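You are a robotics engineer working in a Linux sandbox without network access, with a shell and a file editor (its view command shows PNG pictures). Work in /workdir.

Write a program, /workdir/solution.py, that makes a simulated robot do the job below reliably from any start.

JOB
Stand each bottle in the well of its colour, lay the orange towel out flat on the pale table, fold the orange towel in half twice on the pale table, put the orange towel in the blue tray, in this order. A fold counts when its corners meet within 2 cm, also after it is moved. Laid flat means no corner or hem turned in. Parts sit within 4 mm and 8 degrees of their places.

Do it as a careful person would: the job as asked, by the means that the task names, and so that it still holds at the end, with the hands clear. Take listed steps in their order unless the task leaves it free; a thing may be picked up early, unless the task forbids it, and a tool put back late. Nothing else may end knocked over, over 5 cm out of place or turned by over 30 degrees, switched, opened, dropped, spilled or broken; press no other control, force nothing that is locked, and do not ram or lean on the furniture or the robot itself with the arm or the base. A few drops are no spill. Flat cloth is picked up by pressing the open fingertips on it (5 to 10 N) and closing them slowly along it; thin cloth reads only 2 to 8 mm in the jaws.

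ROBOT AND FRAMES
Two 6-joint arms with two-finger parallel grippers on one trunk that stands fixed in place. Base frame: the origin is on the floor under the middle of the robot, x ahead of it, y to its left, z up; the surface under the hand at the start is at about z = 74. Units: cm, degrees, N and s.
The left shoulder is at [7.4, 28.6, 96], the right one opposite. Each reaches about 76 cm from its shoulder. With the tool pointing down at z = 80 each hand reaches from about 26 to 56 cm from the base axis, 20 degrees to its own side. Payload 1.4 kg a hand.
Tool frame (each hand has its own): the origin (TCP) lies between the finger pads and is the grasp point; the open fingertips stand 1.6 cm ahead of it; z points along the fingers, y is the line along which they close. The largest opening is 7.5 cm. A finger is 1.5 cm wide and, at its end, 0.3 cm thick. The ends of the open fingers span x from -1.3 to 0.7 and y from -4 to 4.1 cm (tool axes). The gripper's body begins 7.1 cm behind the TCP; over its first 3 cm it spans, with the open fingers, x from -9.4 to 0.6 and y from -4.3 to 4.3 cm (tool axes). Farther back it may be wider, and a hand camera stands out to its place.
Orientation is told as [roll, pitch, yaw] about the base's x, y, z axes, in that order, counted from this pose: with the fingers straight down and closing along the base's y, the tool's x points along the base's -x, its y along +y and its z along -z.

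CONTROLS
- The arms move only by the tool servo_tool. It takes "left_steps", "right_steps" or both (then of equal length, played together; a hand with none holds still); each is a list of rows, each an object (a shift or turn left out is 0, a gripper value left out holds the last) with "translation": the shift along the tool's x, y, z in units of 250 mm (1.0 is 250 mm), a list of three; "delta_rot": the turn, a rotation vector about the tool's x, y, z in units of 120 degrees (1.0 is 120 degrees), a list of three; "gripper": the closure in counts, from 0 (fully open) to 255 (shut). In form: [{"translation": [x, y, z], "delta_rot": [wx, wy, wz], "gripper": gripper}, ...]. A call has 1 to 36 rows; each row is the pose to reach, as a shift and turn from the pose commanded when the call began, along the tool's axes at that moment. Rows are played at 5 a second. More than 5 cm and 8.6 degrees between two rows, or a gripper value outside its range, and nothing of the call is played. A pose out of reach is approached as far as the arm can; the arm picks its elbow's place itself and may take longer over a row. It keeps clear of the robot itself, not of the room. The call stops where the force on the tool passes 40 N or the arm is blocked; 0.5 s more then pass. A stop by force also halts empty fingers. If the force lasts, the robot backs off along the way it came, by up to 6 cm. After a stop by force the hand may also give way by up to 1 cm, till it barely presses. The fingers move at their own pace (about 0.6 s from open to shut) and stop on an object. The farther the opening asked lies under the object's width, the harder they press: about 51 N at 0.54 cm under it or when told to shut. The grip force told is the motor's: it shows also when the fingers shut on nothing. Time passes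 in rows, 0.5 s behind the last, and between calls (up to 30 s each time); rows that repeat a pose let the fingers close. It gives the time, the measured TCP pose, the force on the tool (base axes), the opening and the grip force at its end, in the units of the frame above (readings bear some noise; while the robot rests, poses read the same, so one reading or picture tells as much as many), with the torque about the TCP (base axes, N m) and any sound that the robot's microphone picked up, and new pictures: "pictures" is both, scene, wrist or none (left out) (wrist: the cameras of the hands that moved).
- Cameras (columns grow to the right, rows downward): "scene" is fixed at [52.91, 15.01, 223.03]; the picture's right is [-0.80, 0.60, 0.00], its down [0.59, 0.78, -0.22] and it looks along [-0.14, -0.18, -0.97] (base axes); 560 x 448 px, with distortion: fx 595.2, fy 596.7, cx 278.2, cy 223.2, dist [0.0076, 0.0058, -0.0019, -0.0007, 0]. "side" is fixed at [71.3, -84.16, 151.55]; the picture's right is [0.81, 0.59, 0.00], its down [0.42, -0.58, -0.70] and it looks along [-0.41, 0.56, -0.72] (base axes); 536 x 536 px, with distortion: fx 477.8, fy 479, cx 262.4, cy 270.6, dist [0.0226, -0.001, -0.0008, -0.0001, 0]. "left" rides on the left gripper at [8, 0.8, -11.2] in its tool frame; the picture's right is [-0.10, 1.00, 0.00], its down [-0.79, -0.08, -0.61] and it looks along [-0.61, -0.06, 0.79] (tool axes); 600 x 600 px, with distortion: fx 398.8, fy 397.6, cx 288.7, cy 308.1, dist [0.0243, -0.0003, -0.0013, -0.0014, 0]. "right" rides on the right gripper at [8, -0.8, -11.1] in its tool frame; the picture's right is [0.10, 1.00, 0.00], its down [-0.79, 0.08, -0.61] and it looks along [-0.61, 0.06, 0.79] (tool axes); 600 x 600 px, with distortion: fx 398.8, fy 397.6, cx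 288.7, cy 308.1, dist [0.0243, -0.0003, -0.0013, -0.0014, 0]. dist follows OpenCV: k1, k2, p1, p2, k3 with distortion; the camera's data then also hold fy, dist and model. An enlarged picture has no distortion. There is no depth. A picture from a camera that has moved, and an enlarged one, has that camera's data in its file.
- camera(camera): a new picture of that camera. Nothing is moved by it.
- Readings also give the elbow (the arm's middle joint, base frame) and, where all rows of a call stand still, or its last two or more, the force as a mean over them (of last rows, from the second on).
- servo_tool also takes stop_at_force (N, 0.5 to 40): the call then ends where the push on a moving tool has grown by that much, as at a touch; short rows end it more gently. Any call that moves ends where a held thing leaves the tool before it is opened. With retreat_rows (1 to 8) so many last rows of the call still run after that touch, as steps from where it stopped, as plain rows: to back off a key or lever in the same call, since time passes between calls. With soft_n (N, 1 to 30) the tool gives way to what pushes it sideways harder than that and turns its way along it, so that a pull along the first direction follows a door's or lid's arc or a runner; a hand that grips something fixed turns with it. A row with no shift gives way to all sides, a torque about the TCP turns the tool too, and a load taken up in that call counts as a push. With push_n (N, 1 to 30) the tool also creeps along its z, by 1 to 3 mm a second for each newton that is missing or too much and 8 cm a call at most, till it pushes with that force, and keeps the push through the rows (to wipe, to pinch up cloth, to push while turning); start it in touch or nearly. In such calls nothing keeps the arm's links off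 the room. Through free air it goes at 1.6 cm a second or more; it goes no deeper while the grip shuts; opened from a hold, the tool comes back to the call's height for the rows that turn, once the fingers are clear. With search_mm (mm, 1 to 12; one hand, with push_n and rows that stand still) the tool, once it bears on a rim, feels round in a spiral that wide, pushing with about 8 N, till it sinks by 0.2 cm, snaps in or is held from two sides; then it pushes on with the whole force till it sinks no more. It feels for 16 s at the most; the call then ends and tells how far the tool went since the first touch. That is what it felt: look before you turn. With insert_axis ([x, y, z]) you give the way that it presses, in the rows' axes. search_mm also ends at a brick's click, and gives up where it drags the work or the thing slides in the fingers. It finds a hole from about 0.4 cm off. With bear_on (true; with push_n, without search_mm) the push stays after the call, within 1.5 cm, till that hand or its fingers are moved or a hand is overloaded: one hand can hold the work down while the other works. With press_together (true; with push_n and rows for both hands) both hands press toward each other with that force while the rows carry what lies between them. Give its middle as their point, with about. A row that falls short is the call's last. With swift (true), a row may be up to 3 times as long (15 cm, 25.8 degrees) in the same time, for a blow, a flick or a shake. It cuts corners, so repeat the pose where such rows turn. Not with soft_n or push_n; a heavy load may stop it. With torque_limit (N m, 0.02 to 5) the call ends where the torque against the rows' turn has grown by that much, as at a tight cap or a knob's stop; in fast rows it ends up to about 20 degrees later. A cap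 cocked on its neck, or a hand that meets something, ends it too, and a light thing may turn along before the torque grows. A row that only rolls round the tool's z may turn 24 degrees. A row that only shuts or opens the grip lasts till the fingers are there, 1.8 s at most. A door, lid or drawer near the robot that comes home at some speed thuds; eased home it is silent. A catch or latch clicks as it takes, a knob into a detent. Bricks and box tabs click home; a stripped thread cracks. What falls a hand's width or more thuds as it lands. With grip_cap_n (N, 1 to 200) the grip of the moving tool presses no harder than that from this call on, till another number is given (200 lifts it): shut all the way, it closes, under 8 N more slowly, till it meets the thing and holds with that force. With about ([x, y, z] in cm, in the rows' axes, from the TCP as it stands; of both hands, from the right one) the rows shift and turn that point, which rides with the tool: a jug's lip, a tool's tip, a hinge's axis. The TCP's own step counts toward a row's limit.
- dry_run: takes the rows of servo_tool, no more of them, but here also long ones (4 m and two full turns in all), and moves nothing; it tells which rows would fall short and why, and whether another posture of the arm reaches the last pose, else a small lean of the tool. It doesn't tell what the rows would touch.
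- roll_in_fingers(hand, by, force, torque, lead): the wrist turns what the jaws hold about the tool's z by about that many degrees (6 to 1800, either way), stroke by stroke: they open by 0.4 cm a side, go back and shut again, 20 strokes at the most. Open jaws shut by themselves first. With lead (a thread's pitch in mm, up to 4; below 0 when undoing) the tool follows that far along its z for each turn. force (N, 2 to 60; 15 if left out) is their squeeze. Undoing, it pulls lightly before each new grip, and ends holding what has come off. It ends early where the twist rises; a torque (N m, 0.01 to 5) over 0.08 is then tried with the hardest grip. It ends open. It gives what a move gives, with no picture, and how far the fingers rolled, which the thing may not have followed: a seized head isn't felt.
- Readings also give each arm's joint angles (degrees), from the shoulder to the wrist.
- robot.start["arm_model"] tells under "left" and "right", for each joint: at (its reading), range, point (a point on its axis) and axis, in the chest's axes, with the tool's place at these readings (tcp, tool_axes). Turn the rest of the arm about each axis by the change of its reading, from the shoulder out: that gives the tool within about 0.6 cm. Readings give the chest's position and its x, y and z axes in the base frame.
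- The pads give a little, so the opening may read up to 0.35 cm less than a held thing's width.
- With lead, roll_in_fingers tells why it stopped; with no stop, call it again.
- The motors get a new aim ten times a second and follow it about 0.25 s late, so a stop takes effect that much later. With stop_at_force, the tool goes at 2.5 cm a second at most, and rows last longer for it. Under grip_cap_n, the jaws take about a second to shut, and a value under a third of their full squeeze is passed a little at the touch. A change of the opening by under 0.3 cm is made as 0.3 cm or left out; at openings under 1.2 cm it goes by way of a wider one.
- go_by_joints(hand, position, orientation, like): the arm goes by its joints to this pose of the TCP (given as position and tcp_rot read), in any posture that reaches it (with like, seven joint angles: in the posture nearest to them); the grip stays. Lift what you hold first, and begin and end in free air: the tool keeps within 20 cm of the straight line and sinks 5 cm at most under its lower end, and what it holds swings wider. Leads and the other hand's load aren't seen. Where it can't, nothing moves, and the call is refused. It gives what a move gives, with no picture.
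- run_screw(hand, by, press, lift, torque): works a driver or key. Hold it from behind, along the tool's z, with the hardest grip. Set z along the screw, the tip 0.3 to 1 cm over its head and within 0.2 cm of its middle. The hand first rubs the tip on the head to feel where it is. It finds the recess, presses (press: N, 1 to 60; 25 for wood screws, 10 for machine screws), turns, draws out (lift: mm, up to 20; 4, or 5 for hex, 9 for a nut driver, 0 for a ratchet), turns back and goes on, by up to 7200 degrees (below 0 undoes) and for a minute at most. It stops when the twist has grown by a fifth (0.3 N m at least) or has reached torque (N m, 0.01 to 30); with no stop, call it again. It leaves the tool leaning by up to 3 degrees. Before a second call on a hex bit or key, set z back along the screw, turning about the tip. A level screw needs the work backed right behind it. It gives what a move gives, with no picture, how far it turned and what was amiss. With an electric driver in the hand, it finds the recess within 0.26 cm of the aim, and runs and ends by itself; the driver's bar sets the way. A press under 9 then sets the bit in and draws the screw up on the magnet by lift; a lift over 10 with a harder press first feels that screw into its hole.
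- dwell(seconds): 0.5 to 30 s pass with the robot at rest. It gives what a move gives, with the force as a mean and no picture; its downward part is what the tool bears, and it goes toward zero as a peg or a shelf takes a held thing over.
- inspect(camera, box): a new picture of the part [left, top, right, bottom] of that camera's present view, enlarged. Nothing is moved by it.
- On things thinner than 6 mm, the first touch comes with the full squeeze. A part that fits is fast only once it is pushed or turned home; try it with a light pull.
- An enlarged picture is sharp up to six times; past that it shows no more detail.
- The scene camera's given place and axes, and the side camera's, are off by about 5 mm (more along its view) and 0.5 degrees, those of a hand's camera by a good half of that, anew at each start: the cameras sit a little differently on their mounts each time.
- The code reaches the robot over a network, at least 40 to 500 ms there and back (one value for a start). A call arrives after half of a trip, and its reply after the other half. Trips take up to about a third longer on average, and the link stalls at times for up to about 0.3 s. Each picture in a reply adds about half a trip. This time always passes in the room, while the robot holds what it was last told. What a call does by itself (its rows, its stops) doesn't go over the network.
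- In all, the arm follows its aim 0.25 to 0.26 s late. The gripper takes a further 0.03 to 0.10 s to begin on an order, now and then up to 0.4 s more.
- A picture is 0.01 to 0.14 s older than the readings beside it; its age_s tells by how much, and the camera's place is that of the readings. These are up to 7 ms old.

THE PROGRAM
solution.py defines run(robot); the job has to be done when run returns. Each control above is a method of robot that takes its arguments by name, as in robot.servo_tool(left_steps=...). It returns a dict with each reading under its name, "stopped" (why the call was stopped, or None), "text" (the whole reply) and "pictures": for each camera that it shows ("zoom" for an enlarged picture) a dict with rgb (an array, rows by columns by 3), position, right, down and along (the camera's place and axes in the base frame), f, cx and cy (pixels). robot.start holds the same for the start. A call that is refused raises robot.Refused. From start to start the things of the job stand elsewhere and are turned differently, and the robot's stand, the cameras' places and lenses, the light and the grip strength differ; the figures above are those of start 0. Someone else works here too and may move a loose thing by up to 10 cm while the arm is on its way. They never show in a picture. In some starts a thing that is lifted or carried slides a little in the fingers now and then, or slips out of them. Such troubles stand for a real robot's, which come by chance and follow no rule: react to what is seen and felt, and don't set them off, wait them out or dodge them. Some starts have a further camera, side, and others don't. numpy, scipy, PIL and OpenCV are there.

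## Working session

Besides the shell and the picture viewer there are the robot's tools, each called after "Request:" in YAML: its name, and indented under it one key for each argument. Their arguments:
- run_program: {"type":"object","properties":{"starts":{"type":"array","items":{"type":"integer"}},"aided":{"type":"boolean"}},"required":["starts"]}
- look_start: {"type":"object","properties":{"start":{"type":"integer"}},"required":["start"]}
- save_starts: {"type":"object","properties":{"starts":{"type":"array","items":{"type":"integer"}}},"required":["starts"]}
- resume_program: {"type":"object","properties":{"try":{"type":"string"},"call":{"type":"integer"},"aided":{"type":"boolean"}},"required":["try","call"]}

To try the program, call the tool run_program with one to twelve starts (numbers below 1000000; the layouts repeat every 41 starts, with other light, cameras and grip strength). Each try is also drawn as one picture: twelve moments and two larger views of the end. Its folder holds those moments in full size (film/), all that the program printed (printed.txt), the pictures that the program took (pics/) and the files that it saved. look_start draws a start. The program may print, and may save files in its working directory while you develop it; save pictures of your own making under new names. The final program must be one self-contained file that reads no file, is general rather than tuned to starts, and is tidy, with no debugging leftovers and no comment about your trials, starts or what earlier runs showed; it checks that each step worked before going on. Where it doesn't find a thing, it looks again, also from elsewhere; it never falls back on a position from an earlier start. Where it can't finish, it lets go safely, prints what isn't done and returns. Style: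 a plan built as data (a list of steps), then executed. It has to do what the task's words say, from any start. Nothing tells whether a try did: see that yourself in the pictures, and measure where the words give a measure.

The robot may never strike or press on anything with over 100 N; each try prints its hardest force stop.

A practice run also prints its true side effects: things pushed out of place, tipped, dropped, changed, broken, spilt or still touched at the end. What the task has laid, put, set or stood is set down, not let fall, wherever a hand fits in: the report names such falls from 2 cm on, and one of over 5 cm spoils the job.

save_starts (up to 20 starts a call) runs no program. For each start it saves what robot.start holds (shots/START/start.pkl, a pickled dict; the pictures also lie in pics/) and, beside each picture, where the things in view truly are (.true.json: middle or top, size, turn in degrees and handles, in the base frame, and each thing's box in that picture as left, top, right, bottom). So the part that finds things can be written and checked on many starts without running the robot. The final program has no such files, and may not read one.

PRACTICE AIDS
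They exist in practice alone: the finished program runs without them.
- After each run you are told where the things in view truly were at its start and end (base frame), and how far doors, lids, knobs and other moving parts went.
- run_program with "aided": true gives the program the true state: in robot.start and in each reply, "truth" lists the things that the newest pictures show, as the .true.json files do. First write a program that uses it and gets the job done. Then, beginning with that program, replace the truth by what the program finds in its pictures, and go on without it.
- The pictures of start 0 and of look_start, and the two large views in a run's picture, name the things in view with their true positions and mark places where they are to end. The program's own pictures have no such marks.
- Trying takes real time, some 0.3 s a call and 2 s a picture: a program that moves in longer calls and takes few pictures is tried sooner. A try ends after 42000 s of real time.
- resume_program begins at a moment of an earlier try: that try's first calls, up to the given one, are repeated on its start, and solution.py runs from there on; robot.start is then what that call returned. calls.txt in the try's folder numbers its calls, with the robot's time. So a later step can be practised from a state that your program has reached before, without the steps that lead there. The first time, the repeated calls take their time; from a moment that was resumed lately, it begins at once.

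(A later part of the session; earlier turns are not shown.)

View /workdir/viz/a.jpg

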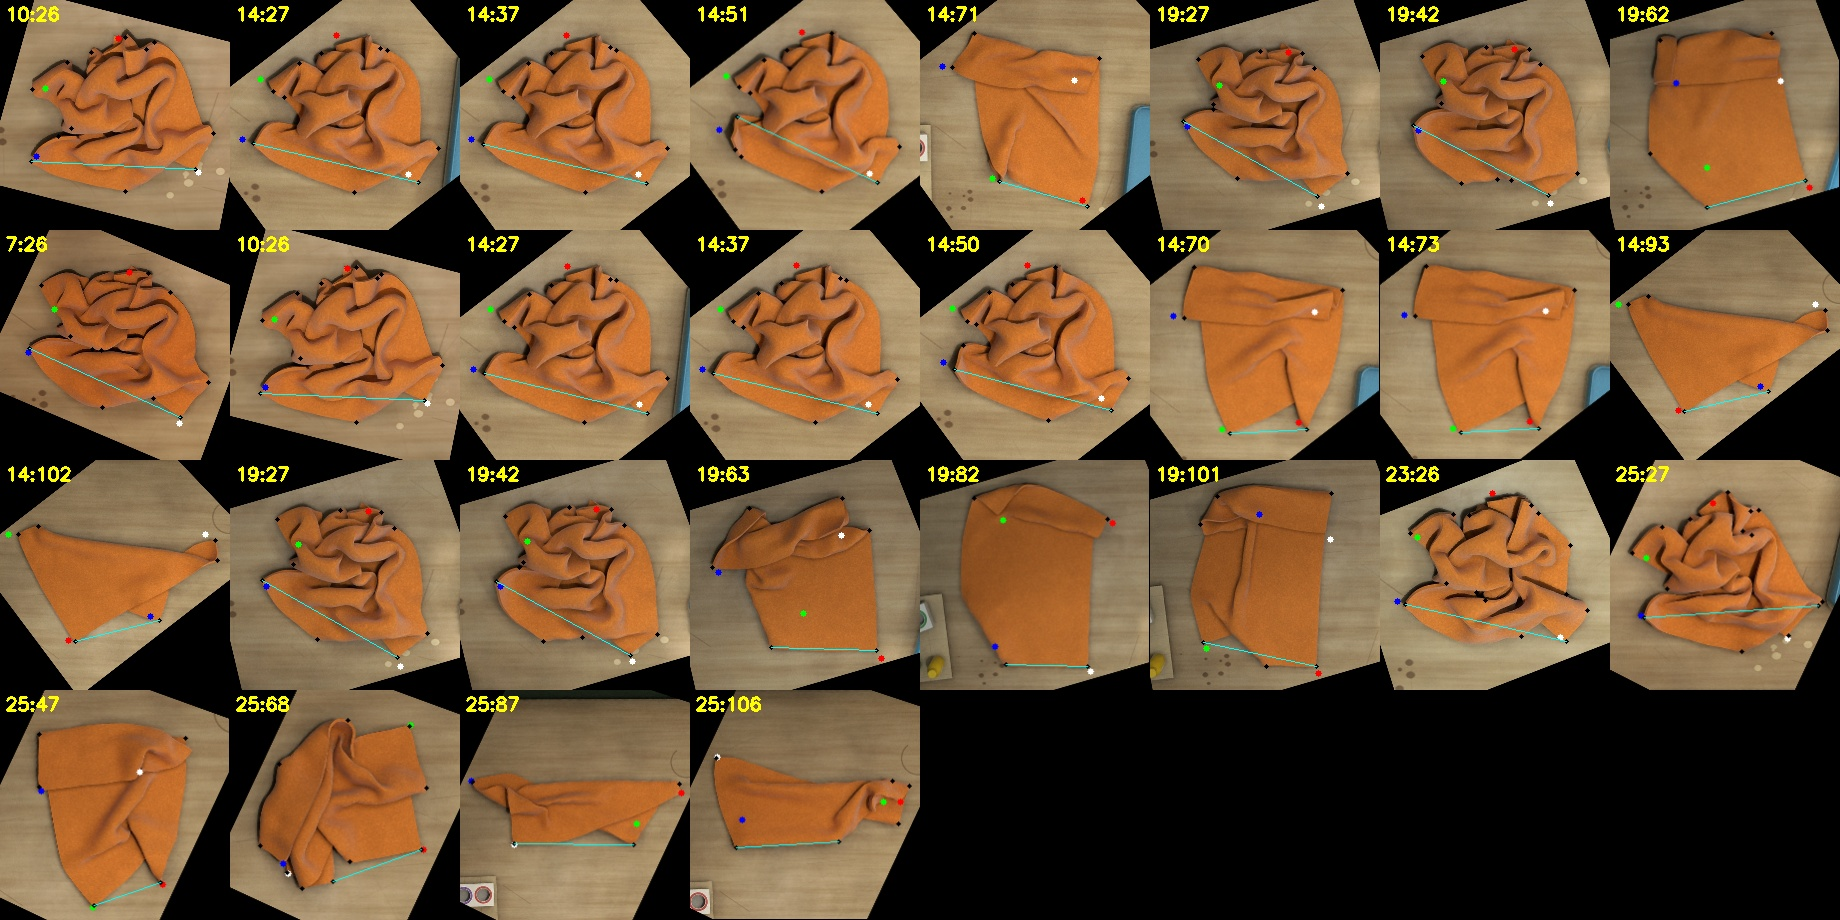

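```bash
cd /workdir && grep -n "class Fake" -A40 dev/b1.py | cut -c1-220; cat dev/w.sh
```

```text
#!/bin/bash
export OMP_NUM_THREADS=1 OPENBLAS_NUM_THREADS=1; cd /workdir
(python3 dev/w1.py $(seq 0 14) > /tmp/a.txt 2>&1 & python3 dev/w1.py $(seq 15 29) > /tmp/b.txt 2>&1; wait); cat /tmp/a.txt /tmp/b.txt | awk '/!!/{n++; if(n<=2)print; next}{if(n||$0!~/\[\]/)print;n=0}' | cut -c1-200
```

```bash
cd /workdir && grep -l "class Fake" dev/*.py; cat $(grep -l "class Fake" dev/*.py | head -1) | cut -c1-240 | head -50
```

```text
dev/fake.py
# offline stand-in for the robot: ideal servo, no physics
from sol import *
import sol,pickle
from common import load
class Fake:
    class Refused(Exception): pass
    def __init__(s,start): s.start=load(start);s.r={k:v for k,v in s.start.items() if k!='pictures'};s.t=0;s.hold=0.3
    def servo_tool(s,**k):
        for h in HANDS:
            st=k.get(h+'_steps')
            if not st: continue
            assert len(st)<=36
            p=np.array(s.r[h+'_position'],float);R=turn('xyz',s.r[h+'_tcp_rot'])@FINGERS_DOWN;lp,lR=p,R
            for row in st:
                q,Q=p+R@np.array(row['translation'])*25,R@turn_by(np.array(row['delta_rot'])*120)
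                assert norm(q-lp)<5 and norm(turn_vector(lR.T@Q))<8.6,(norm(q-lp),norm(turn_vector(lR.T@Q)))
                j=inverse(h,Pose(q,Q));sl=np.minimum(j-JOINT_RANGE[:,0],JOINT_RANGE[:,1]-j).min();cl=clearance(h,Pose(q,Q),[],4.)
                if sl<-.5 or cl<-.2: print('  !!',h,q,j,'slack %.1f clear %.1f'%(sl,cl))
                lp,lR=q,Q
                if 'gripper' in row: s.r[h+'_grip_width']=max(s.hold,7.5*(1-row['gripper']/255))
            s.r[h+'_position']=lp;s.r[h+'_tcp_rot']=Rotation.from_matrix(lR@FINGERS_DOWN).as_euler('xyz',degrees=True);n=len(st)
        s.t+=n/5+.5
        return dict(s.r,stopped=None,text='',time=s.t)
```

```bash
cd /workdir && python3 - <<'E'
s=open('dev/w1.py').read()
s=s.replace("sol.find_far_edge=lambda o,near,w:Pose(placed(near,[30,0,0]),near.R)","sol.find_far_edge=lambda o,near,w:Pose(placed(near,[44 if w==TOWEL_WIDTH else 30,0,0]),near.R)")
s=s.replace("sol.find_crease=sol.find_towel=lambda *a:None","sol.find_crease=lambda *a:None;sol.find_towel=lambda *a:room.towel\n_carry=sol.carry\nsol.carry=lambda *a,**k:None if 'stop_at_force' in k and S['two'] else _carry(*a,**k)")
s=s.replace("""    do('shake',lambda:shake_out(rig,room,lane))
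    do('draw',lambda:draw_out(rig,room,lane,placed(lane,[[9,14.9,0],[9,-14.9,0]])))
""","""    def tips():
        y=take_tips(rig,room,lane)
        if len(y)<2: out.append('one tip')
        shake_out(rig,room,lane,y)
    S['two']=1;do('shake',tips)
    room.towel=sheet(Pose(placed(lane,[24,0,0]),lane.R),32,29.3)
    S['two']=0;do('shake1',lambda:flatten_towel(rig,room))
    room.shaken=True;do('draw',lambda:flatten_towel(rig,room))
""").replace("[16,-0.5,0]","[18.5,-0.5,0]").replace("[23,0,0]),R)","[26,0,0]),R)").replace("[20.6,0,0]","[21.6,0,0]")
open('dev/w1.py','w').write(s)
E
time dev/w.sh; tail -2 /tmp/a.txt
```

```text
  !! right [ 20.87 -26.28 120.61] [-116.66  -36.85  103.61  170.77   28.23 -104.67] slack -82.8 clear 1.5
  !! right [ 20.87 -26.28 120.61] [-116.66  -36.85  103.61  170.77   28.23 -104.67] slack -82.8 clear 1.5
5 6 gap 4.6 [ 23. -15.] 0.0 [] 251s sim 7s cpu
  !! right [ 20.87 -26.28 120.61] [-116.47  -36.85  103.59  170.73   28.39 -104.79] slack -82.7 clear 1.5
  !! right [ 20.87 -26.28 120.61] [-116.47  -36.85  103.59  170.73   28.39 -104.79] slack -82.7 clear 1.5
11 0 gap 5.7 [ 23. -15.] 0.0 [] 227s sim 6s cpu
23 0 gap 5.5 [ 23.8 -19.5] -4.0 [('shake1', 'the cloth cannot be carried there'), ('turn', 'the halved towel cannot be turned where it lies')] 182s sim 8s cpu
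26 3 gap 4.6 [ 23. -13.] 0.0 ['one tip'] 243s sim 6s cpu
13 0 gap 4.7 [ 23.8 -12. ] -4.0 [] 236s sim 7s cpu
14 6 gap 4.7 [ 23. -13.] 0.0 [] 247s sim 8s cpu
real	1m55.161s
user	3m36.940s
sys	0m4.675s
```

```bash
cd /workdir && for s in 5 23 26; do python3 dev/w1.py $s >/dev/null; grep -E "tip |second|inf|slide|119.5|126\. " /tmp/log.txt | grep -v " mv " | sed 's/array//g' | cut -c1-200 | head -12; done; sed -n '/^def inverse/,/^def joint_errors/p' src/p1_base.py
```

```text
def inverse(hand, pose):
    """Joint angles for a pose; one that is too far away gives a straight elbow."""
    w = pose.p + pose.R @ WRIST - shoulder(hand)
    swing = bearing(w)
    M = turn_by(-swing[..., None] * UP) @ pose.R @ FINGERS_DOWN
    pitch = np.arctan2(M[..., 0, 2], M[..., 2, 2])
    tilt = -np.arcsin(np.clip(M[..., 1, 2], -1, 1))
    roll = np.arctan2(M[..., 1, 0], M[..., 1, 1])
    r = norm(w[..., :2]) + WRIST_LINK * np.sin(pitch) - 2
    z = w[..., 2] + WRIST_LINK * np.cos(pitch)
    cosine = (r * r + z * z - UPPER_ARM ** 2 - FOREARM ** 2) / (2 * UPPER_ARM * FOREARM)
    bend = np.arccos(np.clip(cosine, -1, 1))
    lift = np.arctan2(r, z) - np.arctan2(FOREARM * np.sin(bend), UPPER_ARM + FOREARM * np.cos(bend))
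    bend = bend + np.radians(FOREARM_BEND)
    return np.degrees(np.stack(
        [np.radians(swing), lift, bend, np.pi + pitch - lift - bend, tilt, roll], -1))


def joint_slack(q):
    """Degrees left before the first joint comes to its end; below 0 is out of reach."""
    return np.minimum(np.minimum(q - JOINT_RANGE[:, 0], JOINT_RANGE[:, 1] - q).min(-1),
                      WRIST_OVER_ELBOW + q[..., 2] - q[..., 3])


def joint_errors(q, errors):grep: /tmp/log.txt: No such file or directory
grep: /tmp/log.txt: No such file or directory
grep: /tmp/log.txt: No such file or directory
```

```bash
cd /workdir && grep -n "_LOG\|def dbg(" dev/sol.py dev/b1.py dev/build.py | head; sed -i '/^S={}/a if os.environ.get("V"): sol.dbg=lambda *a:print(*map(sol._f,a))' dev/w1.py; for s in 5 23 26; do V=1 python3 dev/w1.py $s | grep -E "^tip |second|inf|slide|119.5|126\. |!!" | grep -v " mv " | sed 's/array//g' | cut -c1-200 | head -14; done
```

```text
dev/sol.py:2199:def dbg(*a):
dev/build.py:6:    open('/workdir/dev/sol.py','w').write(src+'\ndef dbg(*a):\n    if VERBOSE: print(*a)\nVERBOSE=False\ndef dbg_img(*a): pass\ndef dbg_view(*a): pass\ndef dbg_move(*a): pass\nPICS=False\ndbg_hold=dbg_side=dbg_towel=dbg_move\ndef truth(n): return None\ndef save_cal(r): pass\nnp.set_printoptions(precision=2,suppress=True,linewidth=200)\n')Traceback (most recent call last):
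  File "/workdir/dev/w1.py", line 25, in <module>
    if by: do('push',lambda:push_tray(rig,room,by));room.tray=shifted(room.tray,-by*room.tray.R[:,1])
           ~~^^^^^^^^^^^^^^^^^^^^^^^^^^^^^^^^^^^^^^
  File "/workdir/dev/w1.py", line 22, in do
    try: sol.survey_towel(rig,room);f()
                                    ~^^
  File "/workdir/dev/w1.py", line 25, in <lambda>
    if by: do('push',lambda:push_tray(rig,room,by));room.tray=shifted(room.tray,-by*room.tray.R[:,1])
                            ~~~~~~~~~^^^^^^^^^^^^^
  File "/workdir/dev/sol.py", line 1754, in push_tray
    dbg("push tray", by, cost.min(), yaw[cost.argmin()], lean[cost.argmin()])  #dbg
    ~~~^^^^^^^^^^^^^^^^^^^^^^^^^^^^^^^^^^^^^^^^^^^^^^^^^^^^^^^^^^^^^^^^^^^^^^
  File "/workdir/dev/w1.py", line 9, in <lambda>
    if os.environ.get("V"): sol.dbg=lambda *a:print(*map(sol._f,a))
                                                         ^^^^^^
AttributeError: module 'sol' has no attribute '_f'
Traceback (most recent call last):
  File "/workdir/dev/w1.py", line 32, in <module>
    S['two']=1;do('shake',tips)
               ~~^^^^^^^^^^^^^^
  File "/workdir/dev/w1.py", line 22, in do
    try: sol.survey_towel(rig,room);f()
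                                    ~^^
  File "/workdir/dev/w1.py", line 29, in tips
    y=take_tips(rig,room,lane)
  File "/workdir/dev/sol.py", line 1883, in take_tips
    first, pinch, pose = plan_tip(rig, room, lane, "left", corners)
                         ~~~~~~~~^^^^^^^^^^^^^^^^^^^^^^^^^^^^^^^^^^
  File "/workdir/dev/sol.py", line 1862, in plan_tip
    dbg("tip", hand, pinch.anchor, round(pinch.inward), corner.flaw, cost)  #dbg
    ~~~^^^^^^^^^^^^^^^^^^^^^^^^^^^^^^^^^^^^^^^^^^^^^^^^^^^^^^^^^^^^^^^^^^^
  File "/workdir/dev/w1.py", line 9, in <lambda>
    if os.environ.get("V"): sol.dbg=lambda *a:print(*map(sol._f,a))
                                                         ^^^^^^
AttributeError: module 'sol' has no attribute '_f'
Traceback (most recent call last):
  File "/workdir/dev/w1.py", line 25, in <module>
    if by: do('push',lambda:push_tray(rig,room,by));room.tray=shifted(room.tray,-by*room.tray.R[:,1])
           ~~^^^^^^^^^^^^^^^^^^^^^^^^^^^^^^^^^^^^^^
  File "/workdir/dev/w1.py", line 22, in do
    try: sol.survey_towel(rig,room);f()
                                    ~^^
  File "/workdir/dev/w1.py", line 25, in <lambda>
    if by: do('push',lambda:push_tray(rig,room,by));room.tray=shifted(room.tray,-by*room.tray.R[:,1])
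                            ~~~~~~~~~^^^^^^^^^^^^^
  File "/workdir/dev/sol.py", line 1754, in push_tray
    dbg("push tray", by, cost.min(), yaw[cost.argmin()], lean[cost.argmin()])  #dbg
    ~~~^^^^^^^^^^^^^^^^^^^^^^^^^^^^^^^^^^^^^^^^^^^^^^^^^^^^^^^^^^^^^^^^^^^^^^
  File "/workdir/dev/w1.py", line 9, in <lambda>
    if os.environ.get("V"): sol.dbg=lambda *a:print(*map(sol._f,a))
                                                         ^^^^^^
AttributeError: module 'sol' has no attribute '_f'
```

```bash
cd /workdir && sed -i 's/^if os.environ.get("V"): .*/sol.VERBOSE=os.environ.get("V")/' dev/w1.py; for s in 5 23 26; do V=1 python3 dev/w1.py $s 2>&1| grep -E "^tip |second|inf|slide|119.5|126\. |!!" | sed 's/array//g' | cut -c1-170 | head -11; done
```

```text
tip left [41.95 -6.16 74.6 ] -104 6.477017268600331 0.8348444444444444
tip right [ 37.31 -23.04  74.6 ] 13 0.5091130824288961 0.0
  carry [('l', ([ 22. ,  -4.5, 119.5]), ([-15., -45., -45.])), ('r', ([ 22. , -25.5, 119.5]), ([ 15., -60.,  30.]))] 2.080537232336901
  !! right [ 20.87 -26.28 120.61] [-116.66  -36.85  103.61  170.77   28.23 -104.67] slack -82.8 clear 1.5
  !! right [ 20.87 -26.28 120.61] [-116.66  -36.85  103.61  170.77   28.23 -104.67] slack -82.8 clear 1.5
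  !! right [ 20.87 -26.28 120.61] [-116.66  -36.85  103.61  170.77   28.23 -104.67] slack -82.8 clear 1.5
  !! right [ 20.87 -26.28 120.61] [-116.66  -36.85  103.61  170.77   28.23 -104.67] slack -82.8 clear 1.5
  !! right [ 20.87 -26.28 120.61] [-116.66  -36.85  103.61  170.77   28.23 -104.67] slack -82.8 clear 1.5
  carry [('l', ([ 72.  ,  -2.17, 119.5 ]), ([-15., -90.,  -0.])), ('r', ([ 72.  , -27.83, 119.5 ]), ([  0., -75.,   0.]))] 2.5965142303177515
slide (-7.5, 10.5) -92 1.0506441304182124 {'left': (([ 60., -32.]), ([ 0. , -0.5])), 'right': (([105.,  13.]), ([0., 0.]))}
tip left [45.05 -9.76 74.6 ] -104 6.4770172686004415 2.217333148266409
tip right [ 40.41 -26.64  74.6 ] 13 0.5091130824289186 0.0
  carry [('l', ([ 23.53,  -8.95, 119.5 ]), ([-15., -45., -45.])), ('r', ([ 22.07, -29.91, 119.5 ]), ([ 30., -60., -30.]))] 2.307162332949411
  carry [('l', ([ 22.8 , -19.43, 126.  ]), ([-105.,   -0.,    0.]))] inf
  carry [('l', ([ 68.09,  -9.67, 119.5 ]), ([-30., -90.,   0.])), ('r', ([ 66.29, -35.39, 119.5 ]), ([  0., -60., -15.]))] 2.3117389488054636
slide (-7.5, 10.5) -92 inf {'left': (([-180.,   88.]), ([0.5, 0.5])), 'right': (([105.,  13.]), ([0., 0.]))}
slide (-7.5, 10.5) -80 inf {'left': (([-180.,  100.]), ([0.5, 0.5])), 'right': (([105.,  25.]), ([0., 0.]))}
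slide (-7.5, 7.5) -92 inf {'left': (([-180.,   88.]), ([0.5, 0.5])), 'right': (([105.,  13.]), ([0., 0.]))}
slide (-7.5, 7.5) -80 inf {'left': (([-180.,  100.]), ([0.5, 0.5])), 'right': (([105.,  25.]), ([0., 0.]))}
tip left [ 34.35 -19.86  74.6 ] -104 6.47701726860034 1.5654271719442407
tip right [ 29.71 -36.74  74.6 ] 13 0.5091130824289242 inf
tip right [ 30.2  -36.02  74.6 ] 50 0.5091130824289242 inf
tip right [ 30.21 -37.95  74.6 ] -32 0.5091130824289242 inf
tip right [ 31.22 -37.08  74.6 ] 63 0.5091130824289242 inf
tip right [ 32.13 -35.1   74.6 ] -20 0.5091130824289242 inf
tip right [ 30.62 -37.37  74.6 ] 89 2.459664919394899 inf
tip right [ 30.8  -36.39  74.6 ] 114 2.459664919394899 inf
tip right [ 31.16 -36.85  74.6 ] 53 2.459664919394899 inf
tip right [ 34.37 -35.47  74.6 ] 96 2.459664919394899 inf
tip right [ 29.96 -35.94  74.6 ] 39 2.459664919394899 inf
```

```bash
cd /workdir && cat > /tmp/e.py <<'E'
import sys;sys.path.insert(0,'/workdir/dev')
from ed import *
fn('p8_towel','take_tips','''
def take_tips(rig, room, lane):
    """Pinch up one tip of a crumpled towel, draw its neighbour out of the folds, and add that one.

    Gives the yaws to the cloth of those hands that got hold of it.
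    """
    obstacles, pairs = room.obstacles(), corner_pairs(room.towel)
    corners = [pair[0] for pair in pairs] + find_corners(room.towel)
    first, pinch, pose = plan_tip(rig, room, lane, "left", corners)
    yaws = take_tip(rig, room, "left", pinch, pose)
    neighbours = [right.point for left, right in pairs if left is first]
    for second, drag in itertools.product(neighbours[:1], (2, 7)):
        way = heading(bearing(first.point - second) - 33)
        near = second + drag * way
        spot = frame(np.clip(near + 22 * way, [27, -30, TABLE_Z], [58, 20, TABLE_Z]), pinch.inward)
        carry(rig, [station(yaws, spot, 0, 17, 0, 0, 60)], obstacles, speed=12)
        clear_view(rig, near + circle(9), obstacles, ["right"])
        room.towel = find_towel(rig.look_around(near, 16), partial(behind_arms, rig))
        dbg_side(rig)  #dbg
        corners = sorted((c for c in find_corners(room.towel) if norm(c.point - near) < 9),
                         key=lambda c: np.sqrt(min(c.flaw, 25)) + norm(c.point - near) / 2)
        try:
            plan = plan_tip(rig, room, lane, "right", corners)
            return {**yaws, **take_tip(rig, room, "right", *plan[1:])}
        except Trouble:
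            dbg("second tip:", sys.exc_info()[1])  #dbg
            rig.set_jaws(["right"], 5.0)
            raise_hands(rig, obstacles, ["right"])
    return yaws
''')
sub('p8_towel','(0, 52)','(12, 51)')
sub('p8_towel','over(-1, top,','over(1.5, top,')
sub('p8_towel','[(1, top - 1), (16, top - 8)]), (15, [(24, 28), (32, 17), (36, 5)]','[(3, top - 1), (18, top - 8)]), (15, [(26, 28), (33, 17), (37, 5)]')
sub('p8_towel','''    for spot, twist in itertools.product([(-7.5, 10.5), (-7.5, 7.5)], (-92, -80)):
        goal = Pose(placed(lane, [18.5, 0, 0]),''','''    for twist, ahead, spot in itertools.product((-92, -80), (18.5, 15.5), [(-7.5, 10.5), (-7.5, 7.5)]):
        goal = Pose(placed(lane, [ahead, 0, 0]),''')
E
python3 /tmp/e.py; sed -i "s/ndef dbg(\*a):/nimport sys\\\\ndef dbg(*a):/" dev/build.py; python3 dev/build.py tt; dev/w.sh
```

```text
2262 lines
```

```bash
cd /workdir && cat /tmp/a.txt /tmp/b.txt | wc -l; tail -1 /tmp/b.txt
```

```text
30
29 7.5 gap 5.1 [ 23.8 -14.5] 4.0 [] 250s sim 8s cpu
```

Request:
run_program:
  starts: [7,14,19,25,2,12,16,27]
  aided: true

```text
start 7: the program ran to its end; ended at 220 s after 122 calls; force stops 0; side effects: none; picture: runs/040_start7/film.png
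truly, at the start (base frame, cm): white bottle holder middle [42.7, 35.1, 76.3], turned -106.0 degrees; green treatment bottle middle [45.7, 15.0, 78.9], turned -13.0 degrees; blue treatment bottle middle [23.2, 35.1, 75.4], turned -89.0 degrees; yellow treatment bottle middle [23.2, 19.1, 75.4], turned 93.0 degrees; purple treatment bottle middle [34.3, 10.3, 78.9], turned -41.0 degrees; red treatment bottle middle [32.0, 28.0, 78.9], turned -87.0 degrees; orange towel middle [42.6, -12.8, 76.1], its own corners [[52.1, -14.5, 74.3], [46.8, -3.7, 74.3], [40.5, 0.1, 76.6], [30.2, -21.7, 74.5]], 30% lying open; pale table top [55.0, -29.2, 74.0], turned 90.0 degrees; towel tray top [38.4, -48.6, 74.4], turned -89.0 degrees; small project board middle [37.8, 23.1, 74.4], turned -87.0 degrees; blue tray middle [38.4, -48.6, 75.7], turned -89.0 degrees
truly, at the end (base frame, cm): white bottle holder middle [42.7, 35.1, 76.3], turned -106.0 degrees; green treatment bottle middle [45.7, 15.0, 78.9], turned -13.0 degrees; blue treatment bottle middle [23.2, 35.1, 75.4], turned -89.0 degrees; yellow treatment bottle middle [23.2, 19.1, 75.4], turned 93.0 degrees; purple treatment bottle middle [34.3, 10.3, 78.9], turned -41.0 degrees; red treatment bottle middle [32.0, 28.0, 78.9], turned -87.0 degrees; orange towel middle [51.3, -5.4, 75.8], its own corners [[28.3, -6.2, 74.4], [46.1, -8.7, 74.3], [60.9, -12.8, 78.3], [47.1, -0.9, 78.2]], 31% lying open; pale table top [55.0, -29.2, 74.0], turned 90.0 degrees; towel tray top [38.4, -48.6, 74.4], turned -89.0 degrees; blue tray middle [38.4, -48.6, 75.7], turned -89.0 degrees; small project board middle [37.8, 23.1, 74.4], turned -87.0 degrees
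[('make room for the towel', True), ('lay the towel out flat', False), ('fold the towel in half', False), ('turn the halved towel', False), ('fold the towel in half again', False), ('put the towel in the tray', False), ('put the tray back', True)] Counter({'lay the towel out flat': 4})

start 14: the program ran to its end; ended at 276 s after 169 calls; force stops 0; side effects: none; picture: runs/040_start14/film.png
truly, at the start (base frame, cm): white bottle holder middle [42.6, 20.4, 76.3], turned -87.0 degrees; green treatment bottle middle [32.3, 14.6, 78.9], turned -87.0 degrees; blue treatment bottle middle [31.6, 30.2, 78.9], turned -87.0 degrees; yellow treatment bottle middle [29.8, 9.0, 78.9], turned 96.0 degrees; purple treatment bottle middle [29.1, 19.8, 78.9], turned 142.0 degrees; red treatment bottle middle [31.8, 25.0, 78.9], turned -87.0 degrees; orange towel middle [45.4, -13.8, 76.1], its own corners [[54.4, -14.0, 74.3], [48.2, -3.2, 74.3], [39.8, -0.7, 77.1], [34.8, -24.2, 74.4]], 29% lying open; pale table top [55.0, -29.2, 74.0], turned 90.0 degrees; towel tray top [36.6, -40.0, 74.4], turned -95.0 degrees; small project board middle [37.6, 20.1, 74.4], turned -87.0 degrees; blue tray middle [36.6, -40.0, 75.7], turned -95.0 degrees
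truly, at the end (base frame, cm): white bottle holder middle [42.6, 20.4, 76.3], turned -87.0 degrees; green treatment bottle middle [32.3, 14.6, 78.9], turned -87.0 degrees; blue treatment bottle middle [31.6, 30.2, 78.9], turned -87.0 degrees; yellow treatment bottle middle [29.6, 9.3, 78.9], turned 96.0 degrees; purple treatment bottle middle [29.1, 19.8, 78.9], turned 142.0 degrees; red treatment bottle middle [31.8, 25.0, 78.9], turned -87.0 degrees; orange towel middle [58.8, -14.2, 75.1], its own corners [[56.0, -29.5, 74.3], [55.2, -0.5, 74.3], [57.5, 1.2, 74.4], [57.5, -27.6, 74.3]], 35% lying open; pale table top [55.0, -29.2, 74.0], turned 90.0 degrees; towel tray top [36.8, -40.9, 74.4], turned -95.0 degrees; blue tray middle [36.8, -40.9, 75.7], turned -95.0 degrees; small project board middle [37.6, 20.1, 74.4], turned -87.0 degrees
[('make room for the towel', True), ('lay the towel out flat', True), ('fold the towel in half', False), ('turn the halved towel', False), ('fold the towel in half again', False), ('put the towel in the tray', False), ('put the tray back', True)] Counter({'lay the towel out flat': 4, 'make room for the towel': 1, 'fold the towel in half': 1, 'put the tray back': 1})

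start 19: the program ran to its end; ended at 105 s after 73 calls; force stops 1, the hardest at 40 N; side effects: none; picture: runs/040_start19/film.png
truly, at the start (base frame, cm): white bottle holder middle [39.9, 35.4, 76.3], turned 110.0 degrees; green treatment bottle middle [32.4, 27.6, 78.9], turned -84.0 degrees; blue treatment bottle middle [28.0, 43.0, 78.9], turned -161.0 degrees; yellow treatment bottle middle [33.0, 22.4, 78.9], turned -84.0 degrees; purple treatment bottle middle [31.9, 32.7, 78.9], turned -84.0 degrees; red treatment bottle middle [31.3, 37.9, 78.9], turned -84.0 degrees; orange towel middle [39.2, -9.4, 76.1], its own corners [[48.6, -11.6, 74.3], [43.7, -1.0, 74.3], [37.3, 3.9, 76.0], [25.1, -16.6, 74.5]], 31% lying open; pale table top [55.0, -19.2, 74.0], turned 90.0 degrees; towel tray top [43.2, -41.8, 74.4], turned -107.0 degrees; small project board middle [37.3, 33.3, 74.4], turned -84.0 degrees; blue tray middle [43.2, -41.8, 75.7], turned -107.0 degrees
truly, at the end (base frame, cm): white bottle holder middle [39.9, 35.4, 76.3], turned 110.0 degrees; green treatment bottle middle [32.4, 27.6, 78.9], turned -84.0 degrees; blue treatment bottle middle [28.0, 43.0, 78.9], turned -161.0 degrees; yellow treatment bottle middle [33.0, 22.4, 78.9], turned -84.0 degrees; purple treatment bottle middle [31.9, 32.7, 78.9], turned -84.0 degrees; red treatment bottle middle [31.3, 37.9, 78.9], turned -84.0 degrees; orange towel middle [54.1, -9.3, 74.8], its own corners [[44.5, -29.3, 74.3], [36.3, -1.4, 74.6], [59.9, 12.3, 75.6], [56.7, -8.7, 74.8]], 57% lying open; pale table top [55.0, -19.2, 74.0], turned 90.0 degrees; towel tray top [43.2, -41.8, 74.4], turned -107.0 degrees; blue tray middle [43.2, -41.8, 75.7],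 turned -107.0 degrees; small project board middle [37.3, 33.3, 74.4], turned -84.0 degrees; folded teal t-shirt middle [37.9, -81.9, 76.9], turned -89.0 degrees; folded teal t-shirt middle [39.6, -81.4, 74.9], turned -91.0 degrees
lay the towel out flat: the towel's corners are out of reach
lay the towel out flat: the towel's corners are out of reach
lay the towel out flat: the towel's corners are out of reach
[('make room for the towel', True), ('lay the towel out flat', False), ('fold the towel in half', False), ('turn the halved towel', False), ('fold the towel in half again', False), ('put the towel in the tray', False), ('put the tray back', True)] Counter({'lay the towel out flat': 4})

start 25: the program ran to its end; ended at 251 s after 158 calls; force stops 0; side effects: none; picture: runs/040_start25/film.png
truly, at the start (base frame, cm): white bottle holder middle [39.8, 26.2, 76.3], turned -88.0 degrees; green treatment bottle middle [30.5, 34.9, 78.9], turned -8.0 degrees; blue treatment bottle middle [21.0, 14.1, 75.4], turned -83.0 degrees; yellow treatment bottle middle [32.0, 15.0, 78.9], turned -72.0 degrees; purple treatment bottle middle [20.4, 27.3, 75.4], turned 93.0 degrees; red treatment bottle middle [30.0, 25.8, 78.9], turned 69.0 degrees; orange towel middle [33.2, -14.8, 76.2], its own corners [[42.5, -13.6, 74.3], [34.8, -4.2, 74.3], [26.6, -3.5, 77.4], [23.4, -24.1, 74.5]], 30% lying open; pale table top [50.0, -24.2, 74.0], turned 90.0 degrees; towel tray top [40.7, -44.9, 74.4], turned -103.0 degrees; small project board middle [34.8, 26.1, 74.4], turned -88.0 degrees; blue tray middle [40.7, -44.9, 75.7], turned -103.0 degrees
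truly, at the end (base frame, cm): white bottle holder middle [39.8, 26.2, 76.3], turned -88.0 degrees; green treatment bottle middle [30.5, 34.9, 78.9], turned -8.0 degrees; blue treatment bottle middle [21.0, 14.1, 75.4], turned -83.0 degrees; yellow treatment bottle middle [29.9, 18.3, 76.4], turned -147.0 degrees; purple treatment bottle middle [20.4, 27.3, 75.4], turned 93.0 degrees; red treatment bottle middle [30.0, 25.8, 78.9], turned 69.0 degrees; orange towel middle [39.7, -44.2, 75.8], its own corners [[26.2, -47.7, 75.1], [28.2, -47.5, 75.0], [30.6, -47.5, 74.7], [26.3, -46.5, 76.0]], 28% lying open; pale table top [50.0, -24.2, 74.0], turned 90.0 degrees; towel tray top [40.7, -44.9, 74.4], turned -103.0 degrees; blue tray middle [40.7, -44.9, 75.7], turned -103.0 degrees; small project board middle [34.8, 26.1, 74.4], turned -88.0 degrees
[('make room for the towel', True), ('lay the towel out flat', True), ('fold the towel in half', True), ('turn the halved towel', True), ('fold the towel in half again', True), ('put the towel in the tray', True), ('put the tray back', True)] Counter({'lay the towel out flat': 2, 'fold the towel in half': 1, 'turn the halved towel': 1, 'fold the towel in half again': 1, 'put the towel in the tray': 1})

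start 2: the program ran to its end; ended at 147 s after 97 calls; force stops 0; side effects: none; picture: runs/040_start2/film.png
truly, at the start (base frame, cm): white bottle holder middle [46.1, 17.3, 76.3], turned -96.0 degrees; green treatment bottle middle [37.7, 18.7, 78.9], turned -87.0 degrees; blue treatment bottle middle [24.8, 32.8, 75.4], turned -86.0 degrees; yellow treatment bottle middle [38.3, 9.1, 78.9], turned 84.0 degrees; purple treatment bottle middle [25.3, 23.3, 75.4], turned -92.0 degrees; red treatment bottle middle [44.6, 33.3, 78.9], turned -111.0 degrees; orange towel middle [39.8, -19.7, 76.1], its own corners [[49.2, -21.7, 74.3], [44.4, -11.1, 74.3], [38.6, -7.0, 76.5], [25.6, -27.2, 74.5]], 30% lying open; pale table top [55.0, -29.2, 74.0], turned 90.0 degrees; towel tray top [39.4, -49.1, 74.4], turned -108.0 degrees; small project board middle [39.7, 21.2, 74.4], turned -86.0 degrees; blue tray middle [39.4, -49.1, 75.7], turned -108.0 degrees
truly, at the end (base frame, cm): white bottle holder middle [46.1, 17.3, 76.3], turned -96.0 degrees; green treatment bottle middle [37.7, 18.7, 78.9], turned -87.0 degrees; blue treatment bottle middle [24.8, 32.8, 75.4], turned -86.0 degrees; yellow treatment bottle middle [39.0, 2.6, 75.5], turned 6.0 degrees; purple treatment bottle middle [25.3, 23.3, 75.4], turned -92.0 degrees; red treatment bottle middle [44.6, 33.3, 78.9], turned -111.0 degrees; orange towel middle [48.0, -14.4, 76.1], its own corners [[37.8, -23.3, 74.3], [32.8, -13.6, 76.4], [69.2, -14.0, 75.5], [50.1, -11.7, 75.3]], 27% lying open; pale table top [55.0, -29.2, 74.0], turned 90.0 degrees; towel tray top [39.4, -49.1, 74.4], turned -108.0 degrees; small project board middle [39.7, 21.2, 74.4], turned -86.0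 degrees
lay the towel out flat: the orange towel is not in sight
lay the towel out flat: the orange towel is not in sight
lay the towel out flat: the orange towel is not in sight
[('make room for the towel', True), ('lay the towel out flat', False), ('fold the towel in half', False), ('turn the halved towel', False), ('fold the towel in half again', False), ('put the towel in the tray', False), ('put the tray back', True)] Counter({'lay the towel out flat': 4})

start 12: the program ran to its end; ended at 134 s after 80 calls; force stops 0; side effects: none; picture: runs/040_start12/film.png
truly, at the start (base frame, cm): white bottle holder middle [44.7, 19.0, 76.3], turned -92.0 degrees; green treatment bottle middle [34.0, 14.2, 78.9], turned -92.0 degrees; blue treatment bottle middle [35.8, 36.8, 75.4], turned -174.0 degrees; yellow treatment bottle middle [33.8, 9.0, 78.9], turned -92.0 degrees; purple treatment bottle middle [34.2, 19.4, 78.9], turned -92.0 degrees; red treatment bottle middle [25.9, 32.1, 75.4], turned -93.0 degrees; orange towel middle [43.6, -19.0, 76.2], its own corners [[52.9, -18.7, 74.3], [46.9, -7.7, 74.3], [40.5, -5.7, 74.7], [32.1, -26.5, 74.5]], 29% lying open; pale table top [55.0, -29.2, 74.0], turned 90.0 degrees; towel tray top [37.3, -43.7, 74.4], turned -111.0 degrees; blue tray middle [37.3, -43.7, 75.7], turned -111.0 degrees; small project board middle [39.7, 19.2, 74.4], turned -92.0 degrees
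truly, at the end (base frame, cm): white bottle holder middle [44.7, 19.0, 76.3], turned -92.0 degrees; green treatment bottle middle [34.0, 14.2, 78.9], turned -92.0 degrees; blue treatment bottle middle [35.8, 36.8, 75.4], turned -174.0 degrees; yellow treatment bottle middle [33.8, 9.0, 78.9], turned -92.0 degrees; purple treatment bottle middle [34.2, 19.4, 78.9], turned -92.0 degrees; red treatment bottle middle [25.9, 32.1, 75.4], turned -93.0 degrees; orange towel middle [55.1, -19.8, 74.9], its own corners [[43.2, -33.7, 75.6], [33.9, -10.7, 74.4], [61.5, -1.2, 76.8], [55.9, -28.2, 75.5]], 62% lying open; pale table top [55.0, -29.2, 74.0], turned 90.0 degrees; towel tray top [36.7, -44.3, 74.4], turned -111.0 degrees; blue tray middle [36.7, -44.3, 75.7], turned -111.0 degrees; small project board middle [39.7, 19.2, 74.4], turned -92.0 degrees
lay the towel out flat: the towel's corners are out of reach
lay the towel out flat: the towel's corners are out of reach
lay the towel out flat: the towel's corners are out of reach
[('make room for the towel', True), ('lay the towel out flat', False), ('fold the towel in half', False), ('turn the halved towel', False), ('fold the towel in half again', False), ('put the towel in the tray', False), ('put the tray back', True)] Counter({'lay the towel out flat': 4, 'make room for the towel': 1, 'put the tray back': 1})

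start 16: the program ran to its end; ended at 222 s after 115 calls; force stops 0; side effects: none; picture: runs/040_start16/film.png
truly, at the start (base frame, cm): white bottle holder middle [44.4, 27.6, 76.3], turned -96.0 degrees; green treatment bottle middle [24.9, 21.9, 75.4], turned 84.0 degrees; blue treatment bottle middle [36.9, 38.2, 78.9], turned 95.0 degrees; yellow treatment bottle middle [36.0, 11.4, 75.4], turned -6.0 degrees; purple treatment bottle middle [25.0, 33.1, 75.4], turned -97.0 degrees; red treatment bottle middle [35.9, 27.7, 78.9], turned -109.0 degrees; orange towel middle [43.4, -6.2, 76.3], its own corners [[52.8, -7.5, 74.3], [47.9, 3.2, 74.3], [41.2, 6.9, 74.3], [31.7, -15.5, 74.4]], 29% lying open; pale table top [55.0, -24.2, 74.0], turned 90.0 degrees; towel tray top [44.2, -51.7, 74.4], turned -94.0 degrees; small project board middle [39.5, 28.2, 74.4], turned -96.0 degrees
truly, at the end (base frame, cm): white bottle holder middle [44.4, 27.6, 76.3], turned -96.0 degrees; green treatment bottle middle [24.9, 21.9, 75.4], turned 84.0 degrees; blue treatment bottle middle [36.9, 38.2, 78.9], turned 95.0 degrees; yellow treatment bottle middle [36.0, 11.4, 75.4], turned -6.0 degrees; purple treatment bottle middle [25.0, 33.1, 75.4], turned -97.0 degrees; red treatment bottle middle [35.9, 27.7, 78.9], turned -109.0 degrees; orange towel middle [60.4, -8.5, 75.8], its own corners [[65.8, 1.2, 75.3], [54.1, 5.4, 74.8], [50.1, -26.3, 74.3], [59.5, -31.0, 77.1]], 36% lying open; pale table top [55.0, -24.2, 74.0], turned 90.0 degrees; towel tray top [44.2, -51.7, 74.4], turned -94.0 degrees; blue tray middle [44.2, -51.7, 75.7], turned -94.0 degrees; small project board middle [39.5, 28.2, 74.4], turned -96.0 degrees
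lay the towel out flat: the orange towel is not in sight
lay the towel out flat: the orange towel is not in sight
[('make room for the towel', True), ('lay the towel out flat', False), ('fold the towel in half', False), ('turn the halved towel', False), ('fold the towel in half again', False), ('put the towel in the tray', False), ('put the tray back', True)] Counter({'lay the towel out flat': 4})

start 27: the program ran to its end; ended at 358 s after 171 calls; force stops 0; side effects: none; picture: runs/040_start27/film.png
truly, at the start (base frame, cm): white bottle holder middle [44.4, 26.0, 76.3], turned -80.0 degrees; green treatment bottle middle [29.1, 31.2, 78.9], turned 153.0 degrees; blue treatment bottle middle [33.4, 50.6, 75.4], turned 0.0 degrees; yellow treatment bottle middle [31.9, 25.5, 78.9], turned 109.0 degrees; purple treatment bottle middle [23.8, 46.1, 75.4], turned 82.0 degrees; red treatment bottle middle [36.5, 35.4, 78.9], turned -89.0 degrees; orange towel middle [41.8, -8.2, 76.1], its own corners [[51.3, -9.9, 74.3], [45.9, 0.8, 74.3], [40.3, 4.2, 76.9], [29.7, -17.6, 74.4]], 29% lying open; pale table top [55.0, -19.2, 74.0], turned 90.0 degrees; towel tray top [37.2, -36.5, 74.4], turned -114.0 degrees; small project board middle [37.5, 32.0, 74.4], turned -90.0 degrees; blue tray middle [37.2, -36.5, 75.7], turned -114.0 degrees
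truly, at the end (base frame, cm): white bottle holder middle [44.4, 26.0, 76.3], turned -80.0 degrees; green treatment bottle middle [29.1, 31.2, 78.9], turned 153.0 degrees; blue treatment bottle middle [33.4, 50.6, 75.4], turned 0.0 degrees; yellow treatment bottle middle [31.9, 25.5, 78.9], turned 109.0 degrees; purple treatment bottle middle [23.8, 46.1, 75.4], turned 82.0 degrees; red treatment bottle middle [36.5, 35.4, 78.9], turned -89.0 degrees; orange towel middle [47.7, -2.6, 75.6], its own corners [[38.3, 7.9, 74.3], [27.9, -2.4, 74.7], [47.0, -2.8, 75.8], [70.8, -3.4, 76.8]], 36% lying open; pale table top [55.0, -19.2, 74.0], turned 90.0 degrees; towel tray top [37.1, -36.8, 74.4], turned -113.0 degrees; blue tray middle [37.1, -36.8, 75.7], turned -113.0 degrees
[('make room for the towel', True), ('lay the towel out flat', False), ('fold the towel in half', False), ('turn the halved towel', False), ('fold the towel in half again', False), ('put the towel in the tray', False), ('put the tray back', True)] Counter({'lay the towel out flat': 4, 'make room for the towel': 2, 'put the tray back': 1})
```

```bash
cd /workdir
python3 - <<'E'
import sys;sys.path.insert(0,'/workdir/dev')
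import re
from s import *
I=[]
for s in (7,14,19,25,2,12,16,27):
    r='040_start%d'%s;L=open(f'/workdir/runs/{r}/log.txt').read()
    a=int(re.search(r'\[(\d+) \d+s\] STEP lay the towel out flat 1',L)[1]);b=int(re.search(r'\[(\d+) \d+s\] STEP lay the towel out flat 2',L)[1])
    J=[('%d:%d%s'%(s,n,k[0]),im) for n,im,k in items(r,a,b,('scene',))][:3]
    I+=J+[('',np.zeros((9,9,3),np.uint8))]*(3-len(J))
montage([i[1] for i in I],6,'/workdir/viz/a.jpg',[i[0] for i in I],310)
E
for r in runs/040_*; do echo == $r; grep -E "\] tip|span|TROUBLE|STEP|second|far edge|take edge" $r/log.txt | sed 's/np.float64//g; s/array//g; s/{.left.*//; s/lay the towel out//; s/ [0-9]*s\]/]/; s/ 74.6 *//' | cut -c1-60 | head -24| tr '\n' '|'; echo; done
```

```text
== runs/040_start12
[27] STEP make room for the towel 1|[36] STEP  flat 1|[36] tip left [ 39.25 -10.08 ] -100 2.62 0.42|[45] tip right [ 37.48 -22.61 ] 44 4.34 0.0|[52] span 28.91|[62] STEP  flat 2|[62] take edge inf |[62] TROUBLE the towel's corners are out of reach|[65] STEP  flat 3|[65] take edge inf |[65] TROUBLE the towel's corners are out of reach|[68] STEP  flat 4|[68] take edge inf |[68] TROUBLE the towel's corners are out of reach|[71] STEP put the tray back 1|
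== runs/040_start14
[27] STEP make room for the towel 1|[37] STEP  flat 1|[37] tip left [39.77 -6.48] -81 5.04 0.06|[46] tip right [ 39.3  -17.72 ] 43 10.25 0.09|[53] span 25.53|[64] STEP  flat 2|[64] tip left [ 44.17 -13.8  ] -34 0.73 0.52|[72] tip right [ 42.01 -31.01 ] 29 0.61 2.28|[79] span 27.43|[89] STEP  flat 3|[89] take edge 1.04 |[105] far edge 44.3 -0.79 -0.47 46.5|[114] STEP fold the towel in half 1|[114] take edge 7.26 |[126] far edge [30.33 -1.14  0.  ] -0.6 |[138] STEP  flat 4|[138] take edge 1.09 |[150] span 28.62|[160] STEP put the tray back 1|
== runs/040_start16
[27] STEP  flat 1|[27] tip left [39.67  2.54] -107 6.92 0.16|[36] second tip: no tip of the towel is in reach of the righ|[40] tip right [ 45.31 -11.02 ] 77 9.48 0.0|[47] span 31.24|[59] STEP  flat 2|[59] tip left [48.15 -5.19] -76 0.85 0.65|[66] TROUBLE the orange towel is not in sight|[73] STEP  flat 3|[73] tip left [50.13 -7.18] -115 5.74 2.13|[81] TROUBLE the orange towel is not in sight|[88] STEP  flat 4|[88] tip left [ 28.63 -11.16 ] -60 23.21 0.66|[96] tip right [ 33.94 -10.66 ] 11 0.46 1.41|[103] span 28.55|
== runs/040_start19
[27] STEP  flat 1|[27] tip left [36.98  0.4 ] -106 2.16 0.0|[36] tip right [ 33.21 -10.03 ] -36 0.15 3.09|[39] second tip: stopped in row 3 (right hand): the force on|[45] tip right [38.09 -8.15] 21 13.36 0.0|[52] span 27.3|[64] STEP  flat 2|[64] take edge inf |[64] TROUBLE the towel's corners are out of reach|[67] STEP  flat 3|[67] take edge inf |[67] TROUBLE the towel's corners are out of reach|[70] STEP  flat 4|[70] take edge inf |[70] TROUBLE the towel's corners are out of reach|
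== runs/040_start2
[27] STEP  flat 1|[27] tip left [ 36.41 -12.39 ] -126 5.61 0.65|[34] TROUBLE the orange towel is not in sight|[41] STEP  flat 2|[41] tip left [ 32.75 -14.82 ] -23 2.58 0.06|[50] tip right [ 41.08 -26.57 ] 90 10.0 0.0|[57] span 31.84|[69] STEP  flat 3|[69] tip left [34.2  -9.28] -64 4.01 0.0|[76] TROUBLE the orange towel is not in sight|[83] STEP  flat 4|[83] tip left [44.6  -8.94] -87 5.64 0.65|[90] TROUBLE the orange towel is not in sight|
== runs/040_start25
[27] STEP  flat 1|[27] tip left [27.22 -8.06] -83 9.24 0.52|[36] tip right [ 29.07 -18.06 ] 37 5.91 0.61|[43] span 26.15|[55] STEP  flat 2|[55] take edge 2.82 |[71] far edge 52.65 2.47 0.07 52.0|[80] STEP fold the towel in half 1|[80] take edge 0.15 |[92] far edge [30.23  0.12  0.  ] 0.71 |[104] STEP turn the halved towel 1|[113] STEP fold the towel in half again 1|[113] take edge 4.34 |[125] far edge [29.14 -0.25  0.  ] -0.48 |[136] STEP put the towel in the tray 1|
== runs/040_start27
[27] STEP make room for the towel 1|[37] STEP make room for the towel 2|[47] STEP  flat 1|[47] take edge 1.88 |[59] span 33.05|[73] STEP  flat 2|[73] tip left [50.07  3.43] -75 10.93 0.06|[81] tip right [39.14 -2.59] -28 0.58 inf|[81] tip right [39.99 -1.63] 19 0.58 inf|[81] tip right [38.82 -3.9 ] -75 0.58 inf|[81] tip right [40.26 -2.52] 40 0.58 inf|[81] tip right [41.   -3.45] -78 0.58 inf|[81] tip right [40.21 -2.41] 38 14.09 inf|[81] tip right [41.47 -3.15] 52 14.09 inf|[81] tip right [39.99 -1.62] 16 14.09 inf|[81] tip right [43.65 -4.98] 47 14.09 inf|[81] tip right [39.09 -2.77] -34 14.09 inf|[81] second tip: no tip of the towel is in reach of the righ|[85] tip right [44.82 -4.55] 32 10.59 inf|[85] tip right [45.86 -5.15] 50 10.59 inf|[85] tip right [44.78 -3.58] 12 10.59 inf|[85] tip right [48.02 -7.  ] 45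 10.59 4.23|[93] span 18.26|[104] STEP  flat 3|
== runs/040_start7
[26] STEP  flat 1|[26] take edge 4.5 |[38] span 32.96|[53] STEP  flat 2|[53] tip left [31.72 -9.21] -37 24.39 0.22|[61] second tip: no tip of the towel is in reach of the righ|[65] second tip: no tip of the towel is in reach of the righ|[76] STEP  flat 3|[76] tip left [36.18 -6.64] -69 14.1 0.06|[84] second tip: no tip of the towel is in reach of the righ|[88] second tip: no tip of the towel is in reach of the righ|[99] STEP  flat 4|[99] tip left [45.58  1.23] -31 2.82 0.0|[107] second tip: no tip of the towel is in reach of the rig|[111] tip right [54.28  8.43] 48 12.91 inf|[111] tip right [53.15  9.46] 99 12.91 inf|[111] tip right [55.44  8.8 ] 18 12.91 inf|[111] tip right [55.3  10.24] 102 12.91 inf|[111] tip right [52.9  12.65] 48 12.91 inf|[111] second tip: no tip of the towel is in reach of the rig|
```

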